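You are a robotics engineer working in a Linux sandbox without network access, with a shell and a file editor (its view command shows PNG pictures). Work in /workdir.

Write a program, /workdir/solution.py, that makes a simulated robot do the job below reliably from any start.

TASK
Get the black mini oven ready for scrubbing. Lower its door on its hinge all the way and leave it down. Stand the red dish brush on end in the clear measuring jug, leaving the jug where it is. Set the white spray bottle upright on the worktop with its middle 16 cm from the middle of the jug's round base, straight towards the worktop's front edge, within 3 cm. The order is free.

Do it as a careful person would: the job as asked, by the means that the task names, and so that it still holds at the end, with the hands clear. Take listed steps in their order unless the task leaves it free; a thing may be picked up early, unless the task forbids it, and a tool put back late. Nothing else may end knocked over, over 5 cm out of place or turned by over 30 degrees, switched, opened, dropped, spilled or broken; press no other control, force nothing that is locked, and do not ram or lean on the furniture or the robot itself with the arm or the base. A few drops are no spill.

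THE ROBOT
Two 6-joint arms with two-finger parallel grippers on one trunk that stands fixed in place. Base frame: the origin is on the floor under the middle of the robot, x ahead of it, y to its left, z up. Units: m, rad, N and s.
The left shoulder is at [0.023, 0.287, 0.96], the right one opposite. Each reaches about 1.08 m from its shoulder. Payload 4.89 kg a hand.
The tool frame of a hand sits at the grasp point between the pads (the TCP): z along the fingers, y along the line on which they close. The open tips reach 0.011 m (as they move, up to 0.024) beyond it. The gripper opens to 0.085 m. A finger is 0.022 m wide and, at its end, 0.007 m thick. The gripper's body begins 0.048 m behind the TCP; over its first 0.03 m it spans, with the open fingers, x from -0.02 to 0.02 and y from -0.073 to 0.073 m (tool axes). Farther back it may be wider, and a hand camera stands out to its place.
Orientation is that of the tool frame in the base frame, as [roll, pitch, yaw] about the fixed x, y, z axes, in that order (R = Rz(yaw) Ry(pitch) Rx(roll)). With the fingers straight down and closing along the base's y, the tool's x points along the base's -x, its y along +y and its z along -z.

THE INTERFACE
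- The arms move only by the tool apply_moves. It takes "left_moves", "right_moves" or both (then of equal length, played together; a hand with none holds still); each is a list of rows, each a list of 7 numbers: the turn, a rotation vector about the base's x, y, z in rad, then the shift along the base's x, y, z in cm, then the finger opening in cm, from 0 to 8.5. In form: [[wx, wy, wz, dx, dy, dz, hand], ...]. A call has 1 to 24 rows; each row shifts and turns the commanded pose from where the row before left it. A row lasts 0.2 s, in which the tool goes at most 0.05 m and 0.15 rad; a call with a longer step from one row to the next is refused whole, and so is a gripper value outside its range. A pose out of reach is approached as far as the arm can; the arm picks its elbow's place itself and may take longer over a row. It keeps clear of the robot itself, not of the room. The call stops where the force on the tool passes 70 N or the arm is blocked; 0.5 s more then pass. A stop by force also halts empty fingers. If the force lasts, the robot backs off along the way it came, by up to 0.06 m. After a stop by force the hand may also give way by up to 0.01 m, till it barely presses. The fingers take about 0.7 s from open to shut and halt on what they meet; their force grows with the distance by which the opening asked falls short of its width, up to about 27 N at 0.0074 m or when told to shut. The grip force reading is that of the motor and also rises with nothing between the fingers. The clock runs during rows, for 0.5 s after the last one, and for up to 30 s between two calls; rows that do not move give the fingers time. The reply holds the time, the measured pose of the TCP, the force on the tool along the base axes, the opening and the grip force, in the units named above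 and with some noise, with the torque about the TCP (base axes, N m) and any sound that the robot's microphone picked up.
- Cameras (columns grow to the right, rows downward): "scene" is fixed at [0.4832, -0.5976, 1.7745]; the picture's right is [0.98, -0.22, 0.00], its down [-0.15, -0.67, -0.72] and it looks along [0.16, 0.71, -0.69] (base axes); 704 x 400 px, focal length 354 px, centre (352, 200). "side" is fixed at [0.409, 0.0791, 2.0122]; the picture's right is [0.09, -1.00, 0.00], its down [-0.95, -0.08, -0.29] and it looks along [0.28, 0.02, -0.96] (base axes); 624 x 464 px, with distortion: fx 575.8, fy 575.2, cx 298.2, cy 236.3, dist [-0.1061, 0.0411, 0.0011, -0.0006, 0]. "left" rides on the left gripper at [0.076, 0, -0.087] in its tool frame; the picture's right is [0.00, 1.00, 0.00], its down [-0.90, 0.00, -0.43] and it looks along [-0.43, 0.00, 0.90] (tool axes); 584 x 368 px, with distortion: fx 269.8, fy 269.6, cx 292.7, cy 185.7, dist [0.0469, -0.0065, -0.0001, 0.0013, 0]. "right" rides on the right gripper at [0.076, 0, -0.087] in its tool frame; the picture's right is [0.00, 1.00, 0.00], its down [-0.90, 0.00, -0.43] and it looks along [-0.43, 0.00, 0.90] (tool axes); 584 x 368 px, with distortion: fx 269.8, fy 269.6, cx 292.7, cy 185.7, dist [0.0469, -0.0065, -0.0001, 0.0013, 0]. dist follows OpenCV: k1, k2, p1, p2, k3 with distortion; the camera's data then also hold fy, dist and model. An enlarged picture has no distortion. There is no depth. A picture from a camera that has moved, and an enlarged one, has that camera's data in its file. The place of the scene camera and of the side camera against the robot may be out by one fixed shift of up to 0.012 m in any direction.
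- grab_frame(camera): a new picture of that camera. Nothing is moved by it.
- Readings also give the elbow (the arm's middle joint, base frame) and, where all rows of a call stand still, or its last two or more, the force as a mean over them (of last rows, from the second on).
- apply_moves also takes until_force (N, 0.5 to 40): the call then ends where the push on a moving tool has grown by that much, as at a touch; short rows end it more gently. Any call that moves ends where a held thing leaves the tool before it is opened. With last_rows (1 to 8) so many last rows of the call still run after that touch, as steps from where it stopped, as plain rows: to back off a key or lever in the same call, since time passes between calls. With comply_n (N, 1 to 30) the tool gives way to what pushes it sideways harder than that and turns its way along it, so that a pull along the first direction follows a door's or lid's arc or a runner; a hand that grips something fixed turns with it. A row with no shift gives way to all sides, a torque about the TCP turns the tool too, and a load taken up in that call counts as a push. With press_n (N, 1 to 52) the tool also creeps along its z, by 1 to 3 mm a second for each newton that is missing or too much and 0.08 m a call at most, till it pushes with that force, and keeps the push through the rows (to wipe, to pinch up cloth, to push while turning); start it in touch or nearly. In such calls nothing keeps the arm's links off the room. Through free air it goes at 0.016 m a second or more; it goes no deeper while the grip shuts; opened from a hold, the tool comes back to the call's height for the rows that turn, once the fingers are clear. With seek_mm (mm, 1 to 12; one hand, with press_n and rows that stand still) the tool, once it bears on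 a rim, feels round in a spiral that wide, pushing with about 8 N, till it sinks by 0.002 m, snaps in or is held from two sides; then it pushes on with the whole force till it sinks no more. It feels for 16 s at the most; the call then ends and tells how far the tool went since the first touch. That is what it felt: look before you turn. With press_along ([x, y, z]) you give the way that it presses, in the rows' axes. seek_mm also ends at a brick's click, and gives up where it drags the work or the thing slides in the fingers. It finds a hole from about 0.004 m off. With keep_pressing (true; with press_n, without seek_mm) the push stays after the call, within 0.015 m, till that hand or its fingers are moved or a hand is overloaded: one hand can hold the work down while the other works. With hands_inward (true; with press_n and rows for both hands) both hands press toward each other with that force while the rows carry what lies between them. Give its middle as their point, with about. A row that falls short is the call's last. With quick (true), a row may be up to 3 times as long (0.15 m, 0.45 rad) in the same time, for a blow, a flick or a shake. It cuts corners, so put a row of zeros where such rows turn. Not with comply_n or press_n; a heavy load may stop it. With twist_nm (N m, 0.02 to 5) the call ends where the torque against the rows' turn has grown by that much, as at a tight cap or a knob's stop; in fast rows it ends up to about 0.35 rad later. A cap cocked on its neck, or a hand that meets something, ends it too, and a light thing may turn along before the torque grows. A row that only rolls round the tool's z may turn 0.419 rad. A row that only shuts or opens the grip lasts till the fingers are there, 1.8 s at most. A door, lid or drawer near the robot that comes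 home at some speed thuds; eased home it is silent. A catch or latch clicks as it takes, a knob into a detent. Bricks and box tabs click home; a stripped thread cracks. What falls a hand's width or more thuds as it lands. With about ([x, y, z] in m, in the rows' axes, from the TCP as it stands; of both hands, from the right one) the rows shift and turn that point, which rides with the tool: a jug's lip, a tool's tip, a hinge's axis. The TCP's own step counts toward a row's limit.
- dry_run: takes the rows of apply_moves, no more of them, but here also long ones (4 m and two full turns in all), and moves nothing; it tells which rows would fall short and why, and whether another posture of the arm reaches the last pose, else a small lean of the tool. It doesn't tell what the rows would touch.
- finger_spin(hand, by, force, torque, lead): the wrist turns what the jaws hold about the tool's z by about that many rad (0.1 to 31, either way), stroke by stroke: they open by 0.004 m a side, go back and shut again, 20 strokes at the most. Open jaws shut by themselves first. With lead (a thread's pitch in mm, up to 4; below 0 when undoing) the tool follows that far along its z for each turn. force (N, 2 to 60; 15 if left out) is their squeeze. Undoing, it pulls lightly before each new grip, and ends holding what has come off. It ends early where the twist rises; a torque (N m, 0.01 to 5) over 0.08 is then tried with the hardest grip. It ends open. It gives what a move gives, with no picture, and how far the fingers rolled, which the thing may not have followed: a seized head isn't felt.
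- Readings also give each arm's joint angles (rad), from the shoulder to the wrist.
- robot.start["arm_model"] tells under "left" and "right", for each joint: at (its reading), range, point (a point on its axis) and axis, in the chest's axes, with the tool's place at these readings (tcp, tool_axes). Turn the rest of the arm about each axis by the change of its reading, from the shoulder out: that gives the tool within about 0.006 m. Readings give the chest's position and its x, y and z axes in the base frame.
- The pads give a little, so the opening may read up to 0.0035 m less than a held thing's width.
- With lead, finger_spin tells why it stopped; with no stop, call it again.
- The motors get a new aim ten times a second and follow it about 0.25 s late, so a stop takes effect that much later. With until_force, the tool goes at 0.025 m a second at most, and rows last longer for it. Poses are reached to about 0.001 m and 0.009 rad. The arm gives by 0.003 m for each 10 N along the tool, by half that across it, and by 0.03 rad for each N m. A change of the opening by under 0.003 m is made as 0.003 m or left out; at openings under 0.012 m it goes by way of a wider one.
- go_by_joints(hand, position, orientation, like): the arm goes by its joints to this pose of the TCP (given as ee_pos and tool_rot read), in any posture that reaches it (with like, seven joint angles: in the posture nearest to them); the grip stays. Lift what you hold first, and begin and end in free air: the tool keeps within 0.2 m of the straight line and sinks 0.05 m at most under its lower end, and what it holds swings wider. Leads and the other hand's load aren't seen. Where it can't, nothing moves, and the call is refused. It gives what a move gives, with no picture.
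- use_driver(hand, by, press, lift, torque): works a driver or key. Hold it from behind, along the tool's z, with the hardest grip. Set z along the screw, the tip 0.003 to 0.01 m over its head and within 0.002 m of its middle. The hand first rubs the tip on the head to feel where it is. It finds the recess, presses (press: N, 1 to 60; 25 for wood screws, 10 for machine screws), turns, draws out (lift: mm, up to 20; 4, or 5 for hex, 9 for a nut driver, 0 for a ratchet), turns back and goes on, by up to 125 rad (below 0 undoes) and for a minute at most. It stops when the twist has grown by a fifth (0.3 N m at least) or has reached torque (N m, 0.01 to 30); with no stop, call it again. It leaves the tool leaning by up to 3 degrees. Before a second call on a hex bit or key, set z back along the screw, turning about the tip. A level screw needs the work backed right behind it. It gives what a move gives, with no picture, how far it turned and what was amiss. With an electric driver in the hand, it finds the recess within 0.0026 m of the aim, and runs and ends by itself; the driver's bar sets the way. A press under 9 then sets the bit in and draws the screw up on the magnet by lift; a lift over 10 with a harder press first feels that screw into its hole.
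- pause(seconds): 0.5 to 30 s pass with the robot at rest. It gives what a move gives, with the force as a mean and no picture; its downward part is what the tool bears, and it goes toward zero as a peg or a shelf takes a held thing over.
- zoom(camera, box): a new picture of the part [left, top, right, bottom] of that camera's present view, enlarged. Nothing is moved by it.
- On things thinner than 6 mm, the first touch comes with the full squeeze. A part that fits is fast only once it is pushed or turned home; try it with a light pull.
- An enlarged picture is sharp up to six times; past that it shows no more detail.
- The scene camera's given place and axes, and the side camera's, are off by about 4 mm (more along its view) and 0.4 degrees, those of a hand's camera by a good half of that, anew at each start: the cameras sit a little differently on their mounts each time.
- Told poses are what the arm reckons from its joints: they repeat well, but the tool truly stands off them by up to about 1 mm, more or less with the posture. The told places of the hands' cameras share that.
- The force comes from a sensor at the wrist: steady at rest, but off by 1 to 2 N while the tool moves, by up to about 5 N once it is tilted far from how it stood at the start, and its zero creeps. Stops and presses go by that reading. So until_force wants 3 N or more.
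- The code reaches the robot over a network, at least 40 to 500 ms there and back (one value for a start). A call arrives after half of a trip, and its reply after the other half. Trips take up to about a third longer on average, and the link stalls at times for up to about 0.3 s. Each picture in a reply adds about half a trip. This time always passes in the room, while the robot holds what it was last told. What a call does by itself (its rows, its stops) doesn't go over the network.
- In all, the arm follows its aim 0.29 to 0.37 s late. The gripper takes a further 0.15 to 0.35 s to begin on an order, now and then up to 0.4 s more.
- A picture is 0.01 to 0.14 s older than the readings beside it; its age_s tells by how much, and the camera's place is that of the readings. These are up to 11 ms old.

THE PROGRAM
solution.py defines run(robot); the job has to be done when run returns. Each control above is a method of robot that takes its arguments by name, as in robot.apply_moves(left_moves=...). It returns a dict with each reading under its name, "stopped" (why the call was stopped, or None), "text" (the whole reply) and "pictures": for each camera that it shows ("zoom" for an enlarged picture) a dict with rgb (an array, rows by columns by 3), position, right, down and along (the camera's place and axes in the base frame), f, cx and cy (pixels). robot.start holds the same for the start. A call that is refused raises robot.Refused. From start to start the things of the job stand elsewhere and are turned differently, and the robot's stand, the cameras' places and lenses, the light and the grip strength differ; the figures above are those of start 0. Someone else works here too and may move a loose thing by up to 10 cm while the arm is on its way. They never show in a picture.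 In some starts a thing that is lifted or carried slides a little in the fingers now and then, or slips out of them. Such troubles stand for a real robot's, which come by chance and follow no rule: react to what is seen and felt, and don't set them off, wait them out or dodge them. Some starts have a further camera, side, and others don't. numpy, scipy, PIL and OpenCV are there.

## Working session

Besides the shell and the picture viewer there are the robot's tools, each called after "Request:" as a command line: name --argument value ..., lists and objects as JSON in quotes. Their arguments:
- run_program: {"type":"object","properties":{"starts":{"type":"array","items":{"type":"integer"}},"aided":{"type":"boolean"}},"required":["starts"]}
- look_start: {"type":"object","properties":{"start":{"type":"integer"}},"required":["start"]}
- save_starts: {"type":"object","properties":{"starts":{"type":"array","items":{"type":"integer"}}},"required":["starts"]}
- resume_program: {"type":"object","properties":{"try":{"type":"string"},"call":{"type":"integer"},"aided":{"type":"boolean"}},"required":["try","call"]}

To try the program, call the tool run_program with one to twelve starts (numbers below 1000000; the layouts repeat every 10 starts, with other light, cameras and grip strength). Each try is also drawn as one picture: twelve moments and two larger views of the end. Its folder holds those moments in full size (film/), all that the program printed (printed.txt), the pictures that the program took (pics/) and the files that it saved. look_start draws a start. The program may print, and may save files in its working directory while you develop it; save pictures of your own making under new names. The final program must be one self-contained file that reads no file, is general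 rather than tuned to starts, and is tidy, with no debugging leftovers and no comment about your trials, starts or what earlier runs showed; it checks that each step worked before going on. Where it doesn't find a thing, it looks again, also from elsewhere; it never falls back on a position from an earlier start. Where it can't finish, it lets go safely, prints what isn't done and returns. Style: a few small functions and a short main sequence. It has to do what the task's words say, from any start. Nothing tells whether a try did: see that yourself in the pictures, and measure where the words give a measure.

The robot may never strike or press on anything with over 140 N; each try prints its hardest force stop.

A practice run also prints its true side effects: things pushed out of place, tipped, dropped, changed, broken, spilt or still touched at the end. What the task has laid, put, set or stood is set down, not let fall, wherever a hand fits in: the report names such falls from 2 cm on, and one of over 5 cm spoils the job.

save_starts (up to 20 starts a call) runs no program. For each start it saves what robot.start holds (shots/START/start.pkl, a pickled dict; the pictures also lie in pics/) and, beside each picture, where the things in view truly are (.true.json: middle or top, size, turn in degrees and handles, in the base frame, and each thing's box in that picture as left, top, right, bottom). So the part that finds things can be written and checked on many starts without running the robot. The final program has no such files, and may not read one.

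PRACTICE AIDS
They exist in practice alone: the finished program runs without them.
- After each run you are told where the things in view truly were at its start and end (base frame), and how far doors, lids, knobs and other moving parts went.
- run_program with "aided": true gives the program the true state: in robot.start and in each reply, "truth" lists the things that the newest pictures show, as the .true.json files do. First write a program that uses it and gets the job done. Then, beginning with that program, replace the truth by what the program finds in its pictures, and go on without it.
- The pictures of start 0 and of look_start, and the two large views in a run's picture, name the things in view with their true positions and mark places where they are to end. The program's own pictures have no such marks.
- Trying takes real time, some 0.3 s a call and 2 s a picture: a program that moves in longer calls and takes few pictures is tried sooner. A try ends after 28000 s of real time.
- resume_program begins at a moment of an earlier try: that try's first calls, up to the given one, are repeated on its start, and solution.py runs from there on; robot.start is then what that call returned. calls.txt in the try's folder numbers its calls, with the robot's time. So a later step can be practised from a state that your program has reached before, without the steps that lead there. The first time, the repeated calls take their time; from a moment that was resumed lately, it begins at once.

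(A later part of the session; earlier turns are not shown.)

```bash
cd /workdir && cat src/c_vision.py
```

```text
# ---------------------------------------------------------------- what the things look like

RED, ORANGE, BLUE, LIGHT = range(4)


def skin(colour, sections, across, count, around, squareness=2.0):
    """Patches (place, outward area, colour) of a tube; a section is its middle and two half widths."""
    sections = np.array(sections, float)
    run = np.r_[0, norm(np.diff(sections, axis=0)).cumsum()]
    rings = np.array([np.interp(np.linspace(0, run[-1], count + 1), run, column) for column in sections.T]).T
    angles = np.linspace(0, 2 * np.pi, around + 1)
    circle = np.array([np.cos(angles), np.sin(angles)]).T
    circle /= (abs(circle) ** squareness).sum(-1, keepdims=True) ** (1 / squareness)
    mesh = rings[:, None, :3] + (rings[:, None, 3:] * circle) @ np.array(across)
    a, b, c, d = mesh[:-1, :-1], mesh[:-1, 1:], mesh[1:, 1:], mesh[1:, :-1]
    patches = [(a + b + c + d) / 4, np.cross(c - a, d - b) / 2, np.full((count, around, 1), colour)]
    return np.concatenate(patches, -1).reshape(-1, 7)


def edge(start, end, dark, light, count):
    """Probes along a line, at two distances to its right, where it should be dark and light."""
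    return np.linspace(*([*point, *unit(np.subtract(end, start)), dark, light] for point in (start, end)), count)


def rod(start, end, dark, light, count):
    return np.vstack([edge(start, end, dark, light, count), edge(end, start, dark, light, count)])


LABEL = skin(BLUE, [(0, 0, z, 0.0525, 0.029) for z in (0.013, 0.098)], (X, Y), 12, 40, 2.6)
COLLAR = skin(ORANGE, [(0, 0, z, r, r) for z, r in ((0.207, 0.017), (0.225, 0.017), (0.226, 0.01), (0.235, 0.01))], (X, Y), 10, 16)
TRIGGER = skin(ORANGE, [(x, 0, z, 0.004, 0.008) for x, z in ((0.041, 0.2), (0.043, 0.222), (0.033, 0.25))], (X, Y), 9, 8, 4)
NOZZLE = skin(ORANGE, [(x, 0, 0.258, r, r) for x, r in ((0.045, 0.009), (0.058, 0.009), (0.059, 0))], (Y, Z), 6, 12, 5)
SKINS = {"brush": skin(RED, BRUSH_SECTIONS, (Y, Z), 44, 11),
         "bottle": np.vstack([LABEL[abs(LABEL[:, 0]) < 0.048], COLLAR, TRIGGER, NOZZLE])}

# Uncoloured parts that hide the skin, a spot that is surely coloured, and the ways of resting, the usual one first.
HIDERS = {"brush": [((0.078, -0.02, -0.02), (0.122, 0.02, 0.002))],
          "bottle": [((-0.041, -0.013, 0.243), (0.044, 0.013, 0.269)), ((-0.041, -0.013, 0.231), (-0.018, 0.013, 0.26)),
                     ((-0.012, -0.012, 0.15), (0.012, 0.012, 0.227))]}
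MARKS = {"brush": (RED, np.array([-0.06, 0, -0.009])), "bottle": (ORANGE, np.array([0, 0, 0.216]))}
ATTITUDES = {"brush": [turn(Y, pitch) @ turn(X, roll) for pitch, roll in (
                 (0, 0), (-5, 138), (-5, -138), (-2, 90), (-2, -90), (62, 0), (62, 90), (62, 180), (62, -90))],
             "bottle": [turn(X, roll) for roll in (0, 88, -88, 72, -72, 55, -55)] + [turn(Y, -85)]}

JUG_SIDES = np.vstack([np.linspace([0, 0, 0.01, 0, 0, way, 0.047, 0.054], [0, 0, 0.135, 0, 0, way, 0.056, 0.063], 14)
                       for way in (1, -1)])
JUG_FOOT = np.array([[0.049 * np.cos(a), 0.049 * np.sin(a), 0.002, -np.sin(a), np.cos(a), 0, -0.003, 0.003]
                     for a in np.radians(np.linspace(110, 250, 14))])
JUG_HANDLE = rod((0.094, 0, 0.05), (0.097, 0, 0.12), 0.003, 0.012, 10)
BAR_OUTLINE = rod(BAR - 0.115 * Y, BAR + 0.115 * Y, 0.011, 0, 14)
DOOR_OUTLINE = np.vstack([edge((0.003, -0.142, 0.99), (0.003, -0.142, 1.165), 0.006, -0.006, 14),
                          edge((0.003, 0.215, 1.165), (0.003, 0.215, 0.99), 0.006, -0.006, 14)])
OVEN_CORNERS = [(0, 0.217, 1.175), (0, 0.217, 0.926), (0, -0.218, 0.926), (0, -0.218, 1.175)]
OVEN_OUTLINE = np.vstack([edge(start, end, -0.005, 0.005, 16) for start, end in zip(OVEN_CORNERS, OVEN_CORNERS[1:])])


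# ---------------------------------------------------------------- matching shapes to pictures

def evidence(rgb):
    """Maps of the evidence, from -1 to 1, for each colour (dark pixels tell little), and of log brightness."""
    r, g, b = np.moveaxis(rgb, -1, 0)
    top = rgb.max(-1)
    strengths = [(r - g - 1.5 * (g - b).clip(0)) / 0.24, np.minimum(r - g, 1.5 * (g - b)) / 0.16,
                 (b - g - 0.5 * (g - r).clip(0)) / 0.09]
    colours = (2 * np.array(strengths) / (top + 0.1) - 2).clip(-1, 1)
    colours = np.where(colours < 0, colours * (top / 0.25 - 0.7).clip(0, 1), colours)
    colours[BLUE] = cv2.morphologyEx(colours[BLUE], cv2.MORPH_CLOSE, np.ones((7, 7)))
    return np.float32([*colours, np.log(rgb.mean(-1) + 0.08)])


class Picture:
    """A hand camera's picture, freed of its colour cast and its distortion."""

    def __init__(self, data, kitchen, blockers):
        lens = np.array([[data["f"], 0, data["cx"]], [0, data.get("fy", data["f"]), data["cy"]], [0, 0, 1]])
        self.eye = np.array(data["position"], float)
        self.matrix = lens @ np.array([data["right"], data["down"], data["along"]])
        self.blockers = blockers
        rgb = cv2.GaussianBlur(np.float32(data["rgb"]), (0, 0), 0.7)
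        paleness = rgb.min(-1)
        white = np.median(rgb[paleness >= np.percentile(paleness, 70)], axis=0)
        distortion = np.array(data.get("dist", [0] * 5), float)
        straight = cv2.initUndistortRectifyMap(lens, distortion, None, lens, paleness.shape[::-1], cv2.CV_32F)
        self.maps = evidence(cv2.remap(rgb / white, *straight, cv2.INTER_LINEAR, borderMode=cv2.BORDER_REPLICATE))
        if kitchen is not None:
            self.maps[RED][self.below_worktop(kitchen) & (self.maps[RED] > 0)] = 0

    def below_worktop(self, kitchen):
        """The pixels that look past the worktop's edge, where the cupboard fronts are red too."""
        rows, columns = np.indices(self.maps.shape[1:])
        rays = np.stack([columns, rows, np.ones_like(rows)], -1) @ np.linalg.inv(self.matrix).T
        drop = (WORKTOP - 0.03 - self.eye[2]) / np.minimum(rays[..., 2:], -1e-6)
        return (self.eye - place(kitchen) + rays * drop) @ kitchen[:3, 0] < FRONT_EDGE + 0.01

    def read(self, kinds, points):
        """The maps' values where these points show, and whether they are in the picture."""
        u, v, depth = np.moveaxis((points - self.eye) @ self.matrix.T, -1, 0)
        columns, rows = ((value / depth.clip(0.01) + 0.5).astype(int) for value in (u, v))
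        inside = (depth > 0.01) & (columns > 0) & (columns < self.maps.shape[2]) & (rows > 0) & (rows < self.maps.shape[1])
        return self.maps[kinds, rows * inside, columns * inside] * inside, inside


def refine(score, pose, frame, spread, rounds=7):
    """The best pose near this one. The spread is that of turns (rad) and shifts (m) along a frame's axes."""
    random = np.random.default_rng(0)
    spread = np.array(spread, float)
    middle, scatter = np.zeros(6), np.eye(6)
    best = middle
    for count in (300,) + (70,) * rounds:
        steps = np.vstack([best, middle, random.multivariate_normal(middle, scatter, count)])
        poses = frame @ shift(steps[:, 3:] * spread[3:]) @ spin(steps[:, :3] * spread[:3]) @ np.linalg.inv(frame) @ pose
        order = (0.004 * (steps[:, spread > 0] ** 2).sum(-1) - score(poses)).argsort()[:10]
        best, middle = steps[order[0]], steps[order[:4]].mean(0)
        scatter = 0.2 * scatter + 0.1 * (steps[order] - middle).T @ (steps[order] - middle)
    return poses[order[0]]


def outline_match(pictures, poses, outline, contrast, limit=np.inf):
    """How well, up to 1, the pictures show an outline in these poses; steps over the limit do not count."""
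    points, along = carry(poses, outline[:, :3]), outline[:, 3:6] @ np.swapaxes(poses[..., :3, :3], -1, -2)
    total = 0
    for picture in pictures:
        right = unit(np.cross(points - picture.eye, along))
        (dark, in_dark), (light, in_light) = (picture.read(LIGHT, points + outline[:, [i]] * right) for i in (6, 7))
        step = (light - dark) * (in_dark & in_light & (abs(light - dark) < limit))
        total = total + (step / np.hypot(step, contrast)).mean(-1)
    return total / len(pictures)


def oven_match(pictures, poses):
    return outline_match(pictures, poses, OVEN_OUTLINE, 0.8) + 0.3 * outline_match(pictures, poses, BAR_OUTLINE, 0.8)


def jug_match(pictures, poses):
    """How well the best three pictures show the jug's faint sides and the near half of its foot at these places."""
    matches = []
    for picture in pictures:
        away = place(poses) - picture.eye
        facing = shift(place(poses)) @ spin(np.arctan2(away[..., 1], away[..., 0])[..., None] * Z)
        matches.append(outline_match([picture], facing, np.vstack([JUG_SIDES, JUG_FOOT]), 0.06, 0.45))
    return np.sort(matches, 0)[-3:].mean(0)


def unhidden(picture, room, name, pose):
    """The patches of a thing that its own parts, the oven, the bottle and the robot leave in sight."""
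    patches = SKINS[name]
    points = carry(pose, patches[:, :3])
    towards = unit(picture.eye - points)
    near, far = (chain(points + first * towards, points + last * towards, 0.0, 12) for first, last in ((0.004, 0.05), (0.03, 0.4)))
    balls = picture.blockers
    if name != "bottle" and "bottle" in room.things:
        balls = np.vstack([balls, moved(room.things["bottle"], BOTTLE)])
    offsets = balls[:, :3] - points[:, None]
    ahead = (offsets * towards[:, None]).sum(-1).clip(0, norm(picture.eye - points)[:, None])
    clear = (norm(offsets - ahead[..., None] * towards[:, None]) > balls[:, 3]).all(-1)
    return patches[clear & (box_gap(near, pose, HIDERS[name]) > 0) & (box_gap(far, room.kitchen, [OVEN_BOX]) > 0)]


def colour_match(views, poses):
    """How much of their colours the patches find in these poses, and how much of the pictures they cover."""
    found = covered = 0
    for picture, patches, weight in views:
        towards = (picture.eye - place(poses))[..., None, :] @ poses[..., :3, :3] - patches[:, :3]
        sizes = weight * (towards * patches[:, 3:6]).sum(-1).clip(0) / norm(towards) ** 3
        values, inside = picture.read(patches[:, 6].astype(int), carry(poses, patches[:, :3]))
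        found, covered = found + (sizes * values).sum(-1), covered + (sizes * inside).sum(-1)
    return found, covered + 1e-3


def settled(name, poses):
    """The poses lowered or raised until the thing rests on the worktop."""
    balls = moved(poses, BALLS[name])
    return shift((WORKTOP - (balls[..., 2] - balls[..., 3]).min(-1))[..., None] * Z) @ poses


def fit_thing(pictures, room, name, pose, frame, spread, put=np.asarray):
    """A coloured thing's best pose near a guess, how much of it matches, and how much of it should show."""
    for scale in (1, 0.35):
        views = [(picture, unhidden(picture, room, name, pose), norm(picture.eye - place(frame))) for picture in pictures]
        size = colour_match(views, pose)[1]
        pose = put(refine(lambda poses: colour_match(views, put(poses))[0] / size, pose, frame, scale * np.array(spread)))
    return (pose, *colour_match(views, pose))


def fit_resting(pictures, room, name, pose):
    """Fit a thing on the worktop; one that rests in the usual way can only shift and turn."""
    sway = 0 if pose[2, 2] > 0.9999 else 0.12
    frame = shift(carry(pose, [MARKS[name][1]])[0])
    return fit_thing(pictures, room, name, pose, frame, (sway, sway, 0.1, 0.006, 0.006, 0), lambda poses: settled(name, poses))


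def worktop_spots(room, height, step):
    xs, ys = grid(np.arange(FRONT_EDGE - 0.05, 0.38, step), np.arange(-1.0, 0.25, step))
    return carry(room.kitchen, np.stack([xs, ys, 0 * xs + height], -1)[(xs < -0.02) | (ys < -0.22)])


def search_thing(pictures, room, name):
    """Look all over the worktop for a coloured thing, in each way that it can rest. None if it is not seen."""
    colour, mark = MARKS[name]
    views = [(picture, SKINS[name][::7], 1) for picture in pictures]
    guesses = []
    for attitude in ATTITUDES[name]:
        spots = worktop_spots(room, carry(settled(name, attitude), [mark])[0, 2], 0.008)
        votes = sum(picture.read(colour, spots)[0].clip(0) for picture in pictures)
        spots = spots[np.argsort(-votes)[:min(150, (votes > 0.9).sum() + 1)]]
        poses = (shift(spots)[:, None] @ turn(Z, np.arange(0, 360, 6)) @ attitude @ shift(-mark)).reshape(-1, 4, 4)
        found = colour_match(views, poses)[0]
        guesses.append((found.max(), poses[found.argmax()]))
    guesses = guesses[:1] + sorted(guesses[1:], key=lambda guess: -guess[0])[:4]
    fits = [fit_resting(pictures, room, name, pose) for _, pose in guesses]
    pose, found, covered = max(fits, key=lambda fit: fit[1] * (1.06 if fit is fits[0] else 1))
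    log("  search", name, place(pose), "yaw", heading_of(pose), "up", pose[2, 2], "share", found / covered, "found", found, np.array([f[1] for f in fits]) / found)
    return pose if found > max(0.3 * covered, 0.003) else None


def search_jug(pictures, room):
    """Look all over the worktop for the jug, preferring its last pose. None if it is not seen."""
    last = room.things.get("jug", np.eye(4))
    spots = shift(worktop_spots(room, WORKTOP, 0.006))
    rough = spots[(jug_match(pictures, spots) + 0.15 * (norm(place(spots) - place(last)) < 0.012)).argmax()]
    jug = refine(lambda poses: jug_match(pictures, poses), rough, rough, (0, 0, 0, 0.004, 0.004, 0), 3)
    turned = jug @ turn(Z, np.arange(0, 360, 3))
    handles = outline_match(pictures, turned, JUG_HANDLE, 0.06, 0.45) + 0.3 * (apart(last, turned, 0.1) < 0.015)
    log("  search jug", place(jug), heading_of(turned[handles.argmax()]), jug_match(pictures, jug), handles.max())
    return turned[handles.argmax()] if jug_match(pictures, jug) > 0.55 else None


def search_oven(pictures):
    """The kitchen's frame, from the oven's dark front and bright bar. None if it is not seen."""
    xs, ys = grid(np.arange(0.5, 1.0, 0.007), np.arange(-0.1, 0.7, 0.007))
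    spots = shift(np.stack([xs, ys, 0 * xs], -1))
    rough = spots[oven_match(pictures, spots).argmax()]
    kitchen = refine(lambda poses: oven_match(pictures, poses), rough, rough, (0, 0, 0.01, 0.008, 0.008, 0))
    log("  search oven", place(kitchen), heading_of(kitchen), oven_match(pictures, kitchen))
    return kitchen if oven_match(pictures, kitchen) > 0.42 else None


def search_door(pictures, room):
    """The door's angle, from its bar and its edges. None if it is not seen."""
    angles = np.arange(0, 90, 0.5)
    poses = door_pose(room.kitchen, angles)
    matches = sum(outline_match(pictures, poses, outline, 0.8).clip(0) for outline in (DOOR_OUTLINE, BAR_OUTLINE))
    log("  search door", angles[matches.argmax()], matches.max(), matches[abs(angles - angles[matches.argmax()]) > 8].max())
    return angles[matches.argmax()] if matches.max() > 0.35 else None
```

```bash
cd /workdir && cat src/d_steps.py src/e_look.py
```

```text
# ---------------------------------------------------------------- choosing grips and goals

BRUSH_OPENING, BOTTLE_OPENING, BAR_OPENING = 0.05, 0.046, 0.04
RELEASE_OPENINGS = {"brush": 0.04, "bottle": 0.06}
APPROACH = 0.09


def choose(gaps, dislike, enough=0.03):
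    """Of choices with these clearances, the number of the best one, or None if all are too tight."""
    pick = (np.minimum(gaps, enough) - dislike - (gaps < 0.005)).argmax()
    return pick if gaps[pick] >= 0.005 else None


def top_grips(thing, axis, points, tilts, leans, rolls):
    """Tool poses that reach down to points of a lying thing, with the fingers closing across its axis."""
    along = thing[:3, :3] @ axis
    grips = (shift(carry(thing, points)) @ turn(Z, np.degrees(np.arctan2(along[1], along[0])))
             @ turn(X, leans) @ pointing(180, 90 + tilts, rolls))
    tips = carry(grips, grid((-0.011, 0.011), (-0.022, 0.022), [0.023]).T)
    too_deep = (WORKTOP + 0.003 - tips[..., 2].min(-1)).clip(0)
    return grips @ shift(too_deep[:, None] / grips[:, 2, 2:3] * Z)


def grip_gaps(hand, name, grips, opening):
    """The room for closing in on a thing with these tool poses, and for lifting it."""
    poses = [backed(grips, distance) for distance in (0, 0.03, 0.06, APPROACH)] + [raised(grips, CARRY_HEIGHTS[name])]
    return hand.clearance(np.stack(poses, 1), opening, (name, "worktop")).min(-1)


def insertions(room, grip):
    """Ways to stand the brush, held so, in the jug (over the rim, on the floor, leaning), and their dislike."""
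    jug = place(room.things["jug"])
    bottle_side = np.sign(room.local(place(room.things.get("bottle", room.kitchen)))[1] - room.local(jug)[1])
    headings, leans = grid(range(-60, 76, 15), (0, -35, 35))
    axes = turn(Z, heading_of(room.kitchen) - 90 * bottle_side + leans)[:, :3, 1]
    roll = np.degrees(np.arctan2(grip[2, 1], -grip[2, 2]))
    upright = turn(Z, headings + 180) @ turn(Y, 90) @ turn(X, -roll) @ shift(-BRUSH_HEAD)
    ways = [shift(jug + (height + 0.029) * Z) @ turn(axes, slant) @ upright
            for height, slant in ((JUG_HEIGHT + 0.025, 10), (0, 10), (0, 19))]
    return np.stack(ways, 1), 4e-5 * (abs(headings - 10) + abs(leans))


def insertion_gaps(hand, grip):
    """Tool poses, clearances and dislikes of the ways into the jug with the brush held so."""
    ways, dislike = insertions(hand.room, grip)
    tools = ways @ np.linalg.inv(grip)
    poses = np.concatenate([tools, backed(tools[:, 2:], 0.07)], 1)
    return tools, hand.clearance(poses, 0.04, ("brush",)).min(-1), dislike


def plan_insertion(hand):
    tools, gaps, dislike = insertion_gaps(hand, hand.grip)
    pick = choose(gaps, dislike + 0.02 * apart(hand.pose, tools[:, 0]).clip(0, 0.12), 0.025)
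    log("insertion", pick, gaps.max())
    if pick is None:
        raise Trouble("there is no room to put the brush in the jug")
    return tools[pick]


def plan_brush_grip(hand):
    """A tool pose for taking the brush, and whether it can go on into the jug when held so."""
    brush = hand.room.things["brush"]
    if abs(brush[2, 0]) > 0.5:
        raise Trouble("the brush is propped up where it cannot be taken")
    spots, tilts, leans, rolls = grid((-0.083, -0.063, -0.03, 0, 0.03), (-25, 0, 15, 28, 40), (0, -12, 12, -24, 24), (0, 180))
    points = spots[:, None] * X + np.interp(spots, BRUSH_SECTIONS[:, 0], BRUSH_SECTIONS[:, 2])[:, None] * Z
    grips = top_grips(brush, X, points, tilts, leans, rolls)
    gaps = grip_gaps(hand, "brush", grips, BRUSH_OPENING)
    dislike = 8e-4 * abs(leans) + 1e-4 * abs(tilts - 20) + 4e-5 * rolls
    in_jug = np.zeros(len(grips))
    for i in np.flatnonzero((gaps > 0.005) & (spots < -0.05) & (tilts >= 0) & (abs(leans) < 20)):
        in_jug[i] = min(insertion_gaps(hand, np.linalg.inv(grips[i]) @ brush)[1].max(), 0.025)
    fit = in_jug > 0.008
    pick = choose(gaps, dislike - in_jug - 0.1 * fit + 0.1 * abs(spots) * ~fit)
    if pick is None:
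        raise Trouble("there is no room to take the brush")
    log("brush grip", hand.side, spots[pick], tilts[pick], leans[pick], rolls[pick], gaps[pick], in_jug[pick])
    return grips[pick], fit[pick]


def plan_bottle_grip(hand):
    """A tool pose for taking the bottle by its neck, past the sprayer, whether it stands or lies."""
    bottle = hand.room.things["bottle"]
    standing = bottle[2, 2] > 0.9
    headings, dips, rolls = grid(range(0, 360, 5), (10, 15, 20, 25) if standing else (-20, -10, 0, 10, 20), (0, 180))
    grips = backed(bottle @ shift(BOTTLE_NECK) @ pointing(headings, dips, rolls), 0.007)
    poses = np.stack([backed(grips, distance) for distance in (0, 0.015, 0.03, 0.06)], 1)
    balls = moved(poses, gripper_balls(BOTTLE_OPENING))
    sprayer = box_gap(balls, bottle, SPRAYER_BOXES).min(-1)
    usable = (sprayer > 0) & (box_gap(balls, hand.room.kitchen, [WORKTOP_BOX]).min(-1) > 0.002)
    gaps = np.where(usable, grip_gaps(hand, "bottle", grips, BOTTLE_OPENING), -1)
    aside = np.degrees(abs(np.arctan2(grips[:, 1, 2], grips[:, 0, 2]) - 0.35)) if standing else 400 * abs(grips[:, 2, 1])
    pick = choose(gaps, 3 * (0.006 - sprayer).clip(0) + 5e-5 * aside + 1e-4 * abs(dips - 20) + 4e-5 * rolls)
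    if pick is None:
        raise Trouble("there is no room to take the bottle")
    log("bottle grip", headings[pick], dips[pick], rolls[pick], gaps[pick], sprayer[pick])
    return grips[pick]


def bottle_goal(room):
    return place(room.things["jug"]) - BOTTLE_GOAL * room.kitchen[:3, 0]


def retreat(name, tools, distance=APPROACH):
    """Tool poses after letting go: level from under the bottle's sprayer, else straight back."""
    return withdrawn(tools, distance) if name == "bottle" else backed(tools, distance)


def plan_setting_down(hand, poses, dislike=0.0):
    """Of these resting poses for the held thing, the tool poses over and at the best one."""
    tools = poses @ np.linalg.inv(hand.grip)
    way = np.stack([raised(tools, CARRY_HEIGHTS[hand.held]), tools, retreat(hand.held, tools)], 1)
    gaps = np.minimum(hand.clearance(way, 0.06, ("worktop",)).min(-1),
                      hand.room.gap(moved(poses, BALLS[hand.held]), ("worktop",)))
    rolled = abs(wrist_roll(hand.base, tools) - wrist_roll(hand.base, hand.pose)) > 3
    pick = choose(gaps, dislike + 0.03 * apart(hand.pose, way[:, 0]) + 0.05 * rolled)
    if pick is None:
        raise Trouble(f"there is no room to set the {hand.held} down")
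    log("set down", place(poses[pick]), heading_of(poses[pick]), gaps[pick])
    return way[pick]


def plan_bottle_place(hand):
    turns = heading_of(hand.pose @ hand.grip) + np.arange(-180, 180, 10.0)
    return plan_setting_down(hand, shift(bottle_goal(hand.room)) @ turn(Z, turns))


def plan_free_place(hand):
    """Tool poses for putting the held thing down on a roomy spot of the worktop."""
    room = hand.room
    xs, ys, turns = grid(np.arange(-0.14, 0.2, 0.05), np.arange(-0.8, -0.2, 0.05), range(0, 360, 30))
    poses = settled(hand.held, room.kitchen @ shift(np.stack([xs, ys, 0 * xs], -1)) @ turn(Z, turns) @ resting(hand))
    balls = moved(poses, BALLS[hand.held])
    spare = np.minimum(room.gap(balls, ("worktop",)), room.local(balls[..., :3])[..., 0].min(-1) - FRONT_EDGE + 0.03)
    return plan_setting_down(hand, poses, (0.09 - spare).clip(0))


def resting(hand):
    """The way of resting for the held thing: the bottle upright, the brush level under the hand."""
    if hand.held == "bottle":
        return np.eye(4)
    return turn(X, -np.degrees(np.arctan2(hand.grip[2, 1], -hand.grip[2, 2])))


def door_poses(kitchen, angles, along, skew, roll):
    """Tool poses with the door's bar between the fingertips; the hand levels out as the door sinks."""
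    bars = carry(door_pose(np.eye(4), angles), [BAR + along * Y])[..., 0, :]
    dips = np.interp(angles, (0, 75), (42, 13))
    return backed(kitchen @ shift(bars) @ turn(Y, dips) @ turn(Z, skew) @ pointing(0, 0, roll), 0.008)


def plan_door(hands):
    """The hand that lowers the door best, and where along the bar, how skewed and how rolled."""
    room = hands[0].room
    choices = grid((0, -0.035, 0.035, -0.07, 0.07), range(-40, 41, 10), (90, -90)).T
    angles = np.linspace(room.door, 78, 9)
    arcs = np.array([door_poses(room.kitchen, angles, *choice) for choice in choices])
    in_door = moved(np.linalg.inv(door_pose(room.kitchen, angles)) @ arcs, gripper_balls(0.02))
    poses = np.concatenate([arcs, backed(arcs[:, :1], APPROACH), withdrawn(arcs[:, -1:], 0.04)], 1)
    gaps = np.array([hand.clearance(poses, 0.02, ("door", "worktop")).min(-1) for hand in hands])
    gaps = np.minimum(gaps, box_gap(in_door, np.eye(4), [DOOR_BOX]).min(-1) + 0.02).ravel()
    pick = choose(gaps, np.tile(0.05 * abs(choices[:, 0]) + 4e-4 * abs(choices[:, 1]), len(hands)), 0.02)
    if pick is None:
        raise Trouble("there is no room to lower the door")
    log("door plan", hands[pick // len(choices)].side, choices[pick % len(choices)], gaps[pick])
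    return hands[pick // len(choices)], choices[pick % len(choices)]


# ---------------------------------------------------------------- looking

CAMERA, CAMERA_TILT = np.array([0.076, 0, -0.087]), 25.5

# A post is a place for a hand's camera and a point to look at, both in the kitchen's frame.
OVEN_POST = (-0.33, 0.04, 1.36), (0.0, 0.04, 1.08)
SIDE_POST = (-0.36, 0.50, 1.33), (-0.05, 0.04, 1.03)
WATCH_POST = (-0.36, -0.02, 1.36), (0.0, -0.45, 1.05)
HIGH_POST = (-0.24, -0.02, 1.47), (0.05, -0.45, 1.0)
SEARCH_POSTS = [((-0.29, -0.34, 1.37), (0.03, -0.38, 0.97)), ((-0.29, -0.64, 1.37), (0.03, -0.48, 0.97)),
                ((-0.16, -0.45, 1.33), (0.18, -0.45, 0.95)), ((-0.33, -0.22, 1.37), (-0.1, -0.1, 0.91)),
                ((-0.25, -0.55, 1.37), (0.0, -0.75, 0.91))]


def viewpoints(eyes, target):
    """Tool poses that put the hand's camera at these places, looking at the target."""
    rays = unit(target - eyes)
    headings, dips = np.degrees([np.arctan2(rays[:, 1], rays[:, 0]), np.arcsin(-rays[:, 2])])
    return shift(eyes) @ pointing(headings, dips + CAMERA_TILT) @ shift(-CAMERA)


def go_to_post(hand, post):
    """Bring the hand's camera as near to a post as there is room for."""
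    eye, target = carry(hand.room.kitchen, post)
    offsets = grid((0.04, 0, -0.04, -0.08, -0.14), (0, -0.06, 0.06, -0.12, 0.12), (0.05, 0, -0.04, -0.08, -0.12)).T
    poses = viewpoints(eye + offsets, target)
    pick = choose(hand.clearance(poses, 0.085), 0.05 * norm(offsets), 0.04)
    log("post", hand.side, post[0], None if pick is None else offsets[pick])
    if pick is None:
        raise Trouble("there is no room to look")
    if apart(hand.pose, poses[pick]) > 0.01:
        hand.travel(poses[pick])
    if hand.opening < 0.085:
        hand.fingers(0.085)


def snap(hand):
    """A picture from the hand's camera."""
    data = hand.robot.grab_frame(camera=hand.side)["pictures"][hand.side]
    balls = gripper_balls(hand.gap)
    fingers = moved(hand.pose, balls[balls[:, 3] < 0.015] * [1, 1, 1, 1.25])
    return Picture(data, hand.room.kitchen, np.vstack([fingers, hand.other.balls()]))


def look_from(hand, post):
    """A list with the picture from a post; it is empty if the hand cannot get there."""
    try:
        go_to_post(hand, post)
    except Trouble as trouble:
        log("NO VIEW", trouble)
        return []
    return [snap(hand)]


def find_kitchen(right):
    """Find the oven, which fixes the kitchen's frame, first from afar and then from in front of it."""
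    room, left = right.room, right.other
    for y, dip in ((0.36, 62), (0.22, 55), (0.5, 68)):
        left.reach(shift([0.36, y, 1.3]) @ pointing(0, dip))
        right.reach(shift([0.36, y - 0.48, 1.3]) @ pointing(0, dip))
        pictures = [snap(left), snap(right)]
        room.kitchen = search_oven(pictures)
        if room.kitchen is not None:
            go_to_post(right, SEARCH_POSTS[0])
            closer = search_oven(pictures + look_from(left, OVEN_POST))
            room.kitchen = room.kitchen if closer is None else closer
            return
    raise Trouble("the oven is not to be seen")


def locate(pictures, room, name):
    """Search the pictures for a thing and note its pose; returns whether it was seen."""
    pose = search_jug(pictures, room) if name == "jug" else search_thing(pictures, room, name)
    if pose is not None:
        room.things[name] = pose
    return pose is not None


def survey(right):
    """Find the loose things afresh, from more and more posts while one is missing."""
    room, missing = right.room, ["bottle", "brush", "jug"]
    pictures = look_from(right, SEARCH_POSTS[0]) + look_from(right.other, WATCH_POST)
    for post in SEARCH_POSTS[1:]:
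        pictures += look_from(right, post)
        missing = [name for name in missing if len(pictures) < 2 or not locate(pictures, room, name)]
        if not missing:
            break
    room.things = {name: pose for name, pose in room.things.items() if name not in missing}


def look_at_door(left):
    """Note how far the door is down."""
    for post in (SIDE_POST, OVEN_POST):
        pictures = look_from(left, post)
        angle = search_door(pictures, left.room) if pictures else None
        if angle is not None:
            left.room.door = angle
            return
    raise Trouble("the oven's door is not to be seen")


def has_moved(pictures, room, name):
    """Whether a coloured thing that should show in its place is seen elsewhere; notes its new pose."""
    last = room.things[name]
    _, found, covered = fit_thing(pictures, room, name, last, last, (0.01, 0.01, 0.01, 0.002, 0.002, 0.002))
    log("  still", name, found / covered, covered)
    doubtful = covered > 0.004 and found < 0.2 * covered
    return doubtful and locate(pictures, room, name) and apart(last, room.things[name], 0.05) > 0.012


def has_slid(pictures, hand):
    """Whether the held thing clearly sits otherwise between the pads than it did; notes the new grip."""
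    arguments = pictures, hand.room, hand.held, hand.pose @ hand.grip, hand.pose
    as_before = fit_thing(*arguments, (0.01, 0.005, 0.005, 0.001, 0.002, 0.001))[1]
    pose, found, covered = fit_thing(*arguments, (0.08, 0.12, 0.02, 0.008, 0.0015, 0.008))
    slid = found > 1.16 * max(as_before, 0.2 * covered)
    log("  held", hand.held, slid, "share", as_before / covered, found / covered, "at", place(pose), np.degrees(np.arccos(pose[2, 2].clip(-1, 1))))
    if slid:
        hand.grip = np.linalg.inv(hand.pose) @ pose
    return slid


def anything_shifted(hand):
    """Look with both hands whether the load has slid or a coloured thing was moved."""
    if hand.held and hand.gap < 0.006:
        raise Trouble(f"the {hand.held} slipped out")
    pictures = [snap(hand.other), snap(hand)]
    shifts = [has_moved(pictures, hand.room, name) for name in SKINS if name in hand.room.things]
    return (hand.held and has_slid(pictures, hand)) or any(shifts)


def jug_has_moved(left):
    """Whether the watching hand sees the jug elsewhere; in doubt it also looks from higher up."""
    room, last = left.room, left.room.things["jug"]
    pictures = [snap(left)]
    nearby = shift(grid((-0.004, 0, 0.004), (-0.004, 0, 0.004), [0]).T) @ last
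    log("  jug still", jug_match(pictures, nearby).max())
    if jug_match(pictures, nearby).max() > 0.6:
        return False
    pictures += look_from(left, HIGH_POST)
    go_to_post(left, WATCH_POST)
    jug = search_jug(pictures, room)
    if jug is None or norm(place(jug) - place(last)) < 0.015:
        return False
    room.things["jug"] = jug
    return True
```

```bash
cd /workdir && cat src/f_job.py src/dbg.py src/rec.py
```

```text
# ---------------------------------------------------------------- handling things

def walk(hand, goal):
    """Follow a clear route in short legs, looking after each; returns whether nothing came between."""
    care = {"until_force": 5} if hand.held == "bottle" else {}
    for corner in hand.route(goal):
        legs = int(apart(hand.pose, corner, 0.12) / 0.16) + 1
        for pose in between(hand.pose, corner, np.arange(1, legs + 1) / legs):
            stopped = hand.move(pose, step=0.025, **care)
            if anything_shifted(hand) or stopped or apart(hand.pose, pose) > 0.015:
                return False
    return True


def close_in(hand, name, grip):
    """Go the last stretch to a thing, correcting the aim from close by."""
    room = hand.room
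    for distance in (0.04, 0):
        pose, found, covered = fit_resting([snap(hand.other), snap(hand)], room, name, room.things[name])
        log("  near", name, found / covered, covered, place(pose), heading_of(pose), "change", apart(pose, room.things[name], 0.05))
        if found < 0.2 * covered or apart(pose, room.things[name], 0.05) > 0.025:
            raise Trouble(f"the {name} is no longer where it was")
        room.things[name] = pose
        hand.reach(backed(pose @ np.linalg.inv(grip), distance), step=0.012, until_force=6)


def take(hand, name, tool, opening, widths):
    """Grip a thing with this pose of the tool and lift it a little."""
    grip = np.linalg.inv(tool) @ hand.room.things[name]
    hand.opening = opening
    if not walk(hand, backed(tool, APPROACH)):
        raise Trouble(f"something changed on the way to the {name}")
    start = hand.pose
    try:
        close_in(hand, name, grip)
        hand.fingers(0)
        if not widths[0] < hand.gap < widths[1]:
            raise Trouble(f"the fingers missed the {name}")
    except Trouble:
        hand.fingers(opening)
        hand.move(start, step=0.012, until_force=6)
        raise
    hand.held, hand.grip = name, np.linalg.inv(hand.pose) @ hand.room.things.pop(name)
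    hand.move(raised(hand.pose, CARRY_HEIGHTS[name]), step=0.006)


def bring(hand, plan):
    """Carry the held thing to the first pose of a plan, planning anew when something shifts."""
    anything_shifted(hand)
    for _ in range(10):
        if "jug" in hand.room.things:
            jug_has_moved(hand.other)
        way = plan(hand)
        if apart(hand.pose, way[0]) < 0.012:
            return way
        walk(hand, way[0])
    raise Trouble(f"the {hand.held} does not stay put in the fingers")


def lower(hand, tool):
    """Go down until the held thing is borne, which should be at about this pose of the tool."""
    touched = hand.move(tool, raised(tool, -0.02), step=0.004, until_force=4)
    log("floor", place(hand.pose) - place(tool))
    if not touched or hand.gap < 0.006 or apart(hand.pose, tool) > 0.02:
        raise Trouble(f"the {hand.held} did not come to rest where it should")


def release(hand):
    """Open the fingers and draw them away without dragging the thing along."""
    name = hand.held
    hand.room.things[name], hand.held = hand.pose @ hand.grip, None
    hand.fingers(RELEASE_OPENINGS[name])
    hand.reach(retreat(name, hand.pose, 0.07), step=0.01, until_force=4)


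def set_down(hand, plan):
    lower(hand, bring(hand, plan)[1])
    release(hand)


def in_jug(room, brush, depth):
    """Whether the brush stands head down in the jug, at least so far under the rim."""
    head = carry(brush, [BRUSH_HEAD])[0] - place(room.things["jug"])
    return norm(head[:2]) < JUG_BASE_RADIUS and head[2] < JUG_HEIGHT - depth and brush[2, 0] < -0.6


def let_go(hand):
    """Put down what is still in the hand: on a free spot, else right where it is."""
    stays = hand.held == "brush" and "jug" in hand.room.things and in_jug(hand.room, hand.pose @ hand.grip, 0.07)
    if hand.gap > 0.006 and not stays:
        try:
            return set_down(hand, plan_free_place)
        except Trouble as trouble:
            log("TROUBLE in let go", trouble)
    if hand.held and hand.gap > 0.006:
        hand.move(raised(hand.pose, -0.3), step=0.004, until_force=3)
    if hand.held:
        release(hand)


# ---------------------------------------------------------------- the job

def stand_brush(hand):
    """Put the brush in the jug, or first on a free spot if it cannot be gripped fit for that."""
    tool, fit_for_jug = plan_brush_grip(hand)
    take(hand, "brush", tool, BRUSH_OPENING, (0.012, 0.03))
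    if not fit_for_jug:
        return set_down(hand, plan_free_place)
    _, floor, leaning = bring(hand, plan_insertion)
    lower(hand, floor)
    hand.move(raised(leaning, hand.pose[2, 3] - floor[2, 3] + 0.002), step=0.005, until_force=3)
    release(hand)


def place_bottle(hand):
    take(hand, "bottle", plan_bottle_grip(hand), BOTTLE_OPENING, (0.024, 0.04))
    set_down(hand, plan_bottle_place)


def grip_bar(hand, tool):
    """Take the door's bar loosely between the fingertips."""
    hand.opening = BAR_OPENING
    hand.travel(backed(tool, APPROACH))
    try:
        hand.reach(tool, step=0.01, until_force=6)
        hand.fingers(0)
        if not 0.007 < hand.gap < 0.02:
            raise Trouble("the fingers missed the door's bar")
    except Trouble:
        hand.fingers(BAR_OPENING)
        hand.move(backed(hand.pose, 0.05), step=0.01)
        raise
    hand.fingers(0.018)


def lower_door(right):
    """Swing the door down by its bar until it is borne, and slip the fingers off."""
    room, left = right.room, right.other
    look_at_door(left)
    if door_done(room):
        return
    hand, choice = plan_door([left, right])
    arc = door_poses(room.kitchen, np.r_[np.arange(room.door, 72, 3), max(room.door, 72):84], *choice)
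    grip_bar(hand, arc[0])
    if not hand.move(*arc[:-11], step=0.015):
        hand.move(*arc[-11:], step=0.005, until_force=4)
        room.door = DOOR_DOWN
    hand.move(shift(-0.03 * room.kitchen[:3, 0]) @ hand.pose, step=0.002)
    hand.move(withdrawn(hand.pose, 0.015), step=0.01)
    look_at_door(left)


def brush_done(room):
    return {"brush", "jug"} <= room.things.keys() and in_jug(room, room.things["brush"], 0.085)


def bottle_done(room):
    if not {"bottle", "jug"} <= room.things.keys():
        return False
    bottle = room.things["bottle"]
    return bottle[2, 2] > 0.99 and norm(place(bottle) - bottle_goal(room)) < 0.018


def door_done(room):
    return room.door > DOOR_DOWN - 4


# Each step: the things that it needs, how to tell that it is done, and what to say if it is not.
STEPS = {stand_brush: ({"brush", "jug"}, brush_done, "the brush does not stand in the jug"),
         place_bottle: ({"bottle", "jug"}, bottle_done, "the bottle does not stand in its place"),
         lower_door: (set(), door_done, "the oven's door is not down")}
TRIES = 5


def attempt(step, hand):
    try:
        step(hand)
    except (Trouble, hand.robot.Refused) as trouble:
        log("TROUBLE", trouble)
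        print("trouble:", trouble)
        if hand.held:
            attempt(let_go, hand)


def run(robot):
    room = Room()
    right, left = Hand(robot, "right", room), Hand(robot, "left", room)
    right.other, left.other = left, right
    tries = dict.fromkeys(STEPS, 0)
    attempt(find_kitchen, right)
    while room.kitchen is not None:
        survey(right)
        due = [step for step, (needs, done, _) in STEPS.items()
               if needs <= room.things.keys() and not done(room) and tries[step] < TRIES]
        log("DUE", [step.__name__ for step in due])
        if not due:
            break
        tries[due[0]] += 1
        attempt(due[0], right)
    for _, done, words in STEPS.values():
        if not done(room):
            print("not done:", words)


import time
np.set_printoptions(precision=3, suppress=True, linewidth=200)
def log(*a):
    with open("log.txt", "a") as f:
        print(*[round(float(x), 4) if isinstance(x, (float, np.floating)) else x for x in a], file=f)
def sounds(reply):
    return [l for l in reply["text"].split("\n") if l.startswith("heard")] or ""

TRUTH = {}
_snap = snap
def snap(hand):
    import pickle, inspect
    robot = hand.robot; real = robot.grab_frame; box = []
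    class Tap:
        def grab_frame(self, **k):
            box.append(real(**k)); return box[0]
    hand.robot = Tap()
    try: picture = _snap(hand)
    finally: hand.robot = robot
    r = box[0]; now = {t["name"]: t for t in r.get("truth", [])}; TRUTH.update(now)
    names = [f.function for f in inspect.stack(0)[1:4]]
    tag = next((n for n in names if n not in ("look_from", "<listcomp>")), "x").replace("_", "")
    c = dict(r["pictures"][hand.side]); c["png"] = cv2.imencode(".png", c.pop("rgb"))[1]
    snap.n = getattr(snap, "n", 0) + 1
    state = {h.side: dict(pose=h.pose, gap=h.gap, held=h.held, grip=h.grip) for h in (hand, hand.other)}
    pickle.dump(dict(cam=c, side=hand.side, tag=tag, truth=dict(TRUTH), fresh=list(now), hands=state, things=dict(hand.room.things), door=hand.room.door, kitchen=hand.room.kitchen), open(f"d{snap.n:03d}_{hand.side}_{tag}.pkl", "wb"))
    T = TRUTH
    if T and hand.side == "right": log("  truth", snap.n, [(n[:9], T[n].get("centre", T[n].get("top")), T[n].get("yaw"), T[n].get("tilt")) for n in ("dish brush", "jug", "spray bottle") if n in T], T.get("mini oven door", {}).get("now"), T.get("mini oven door", {}).get("pivot"))
    return picture
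```

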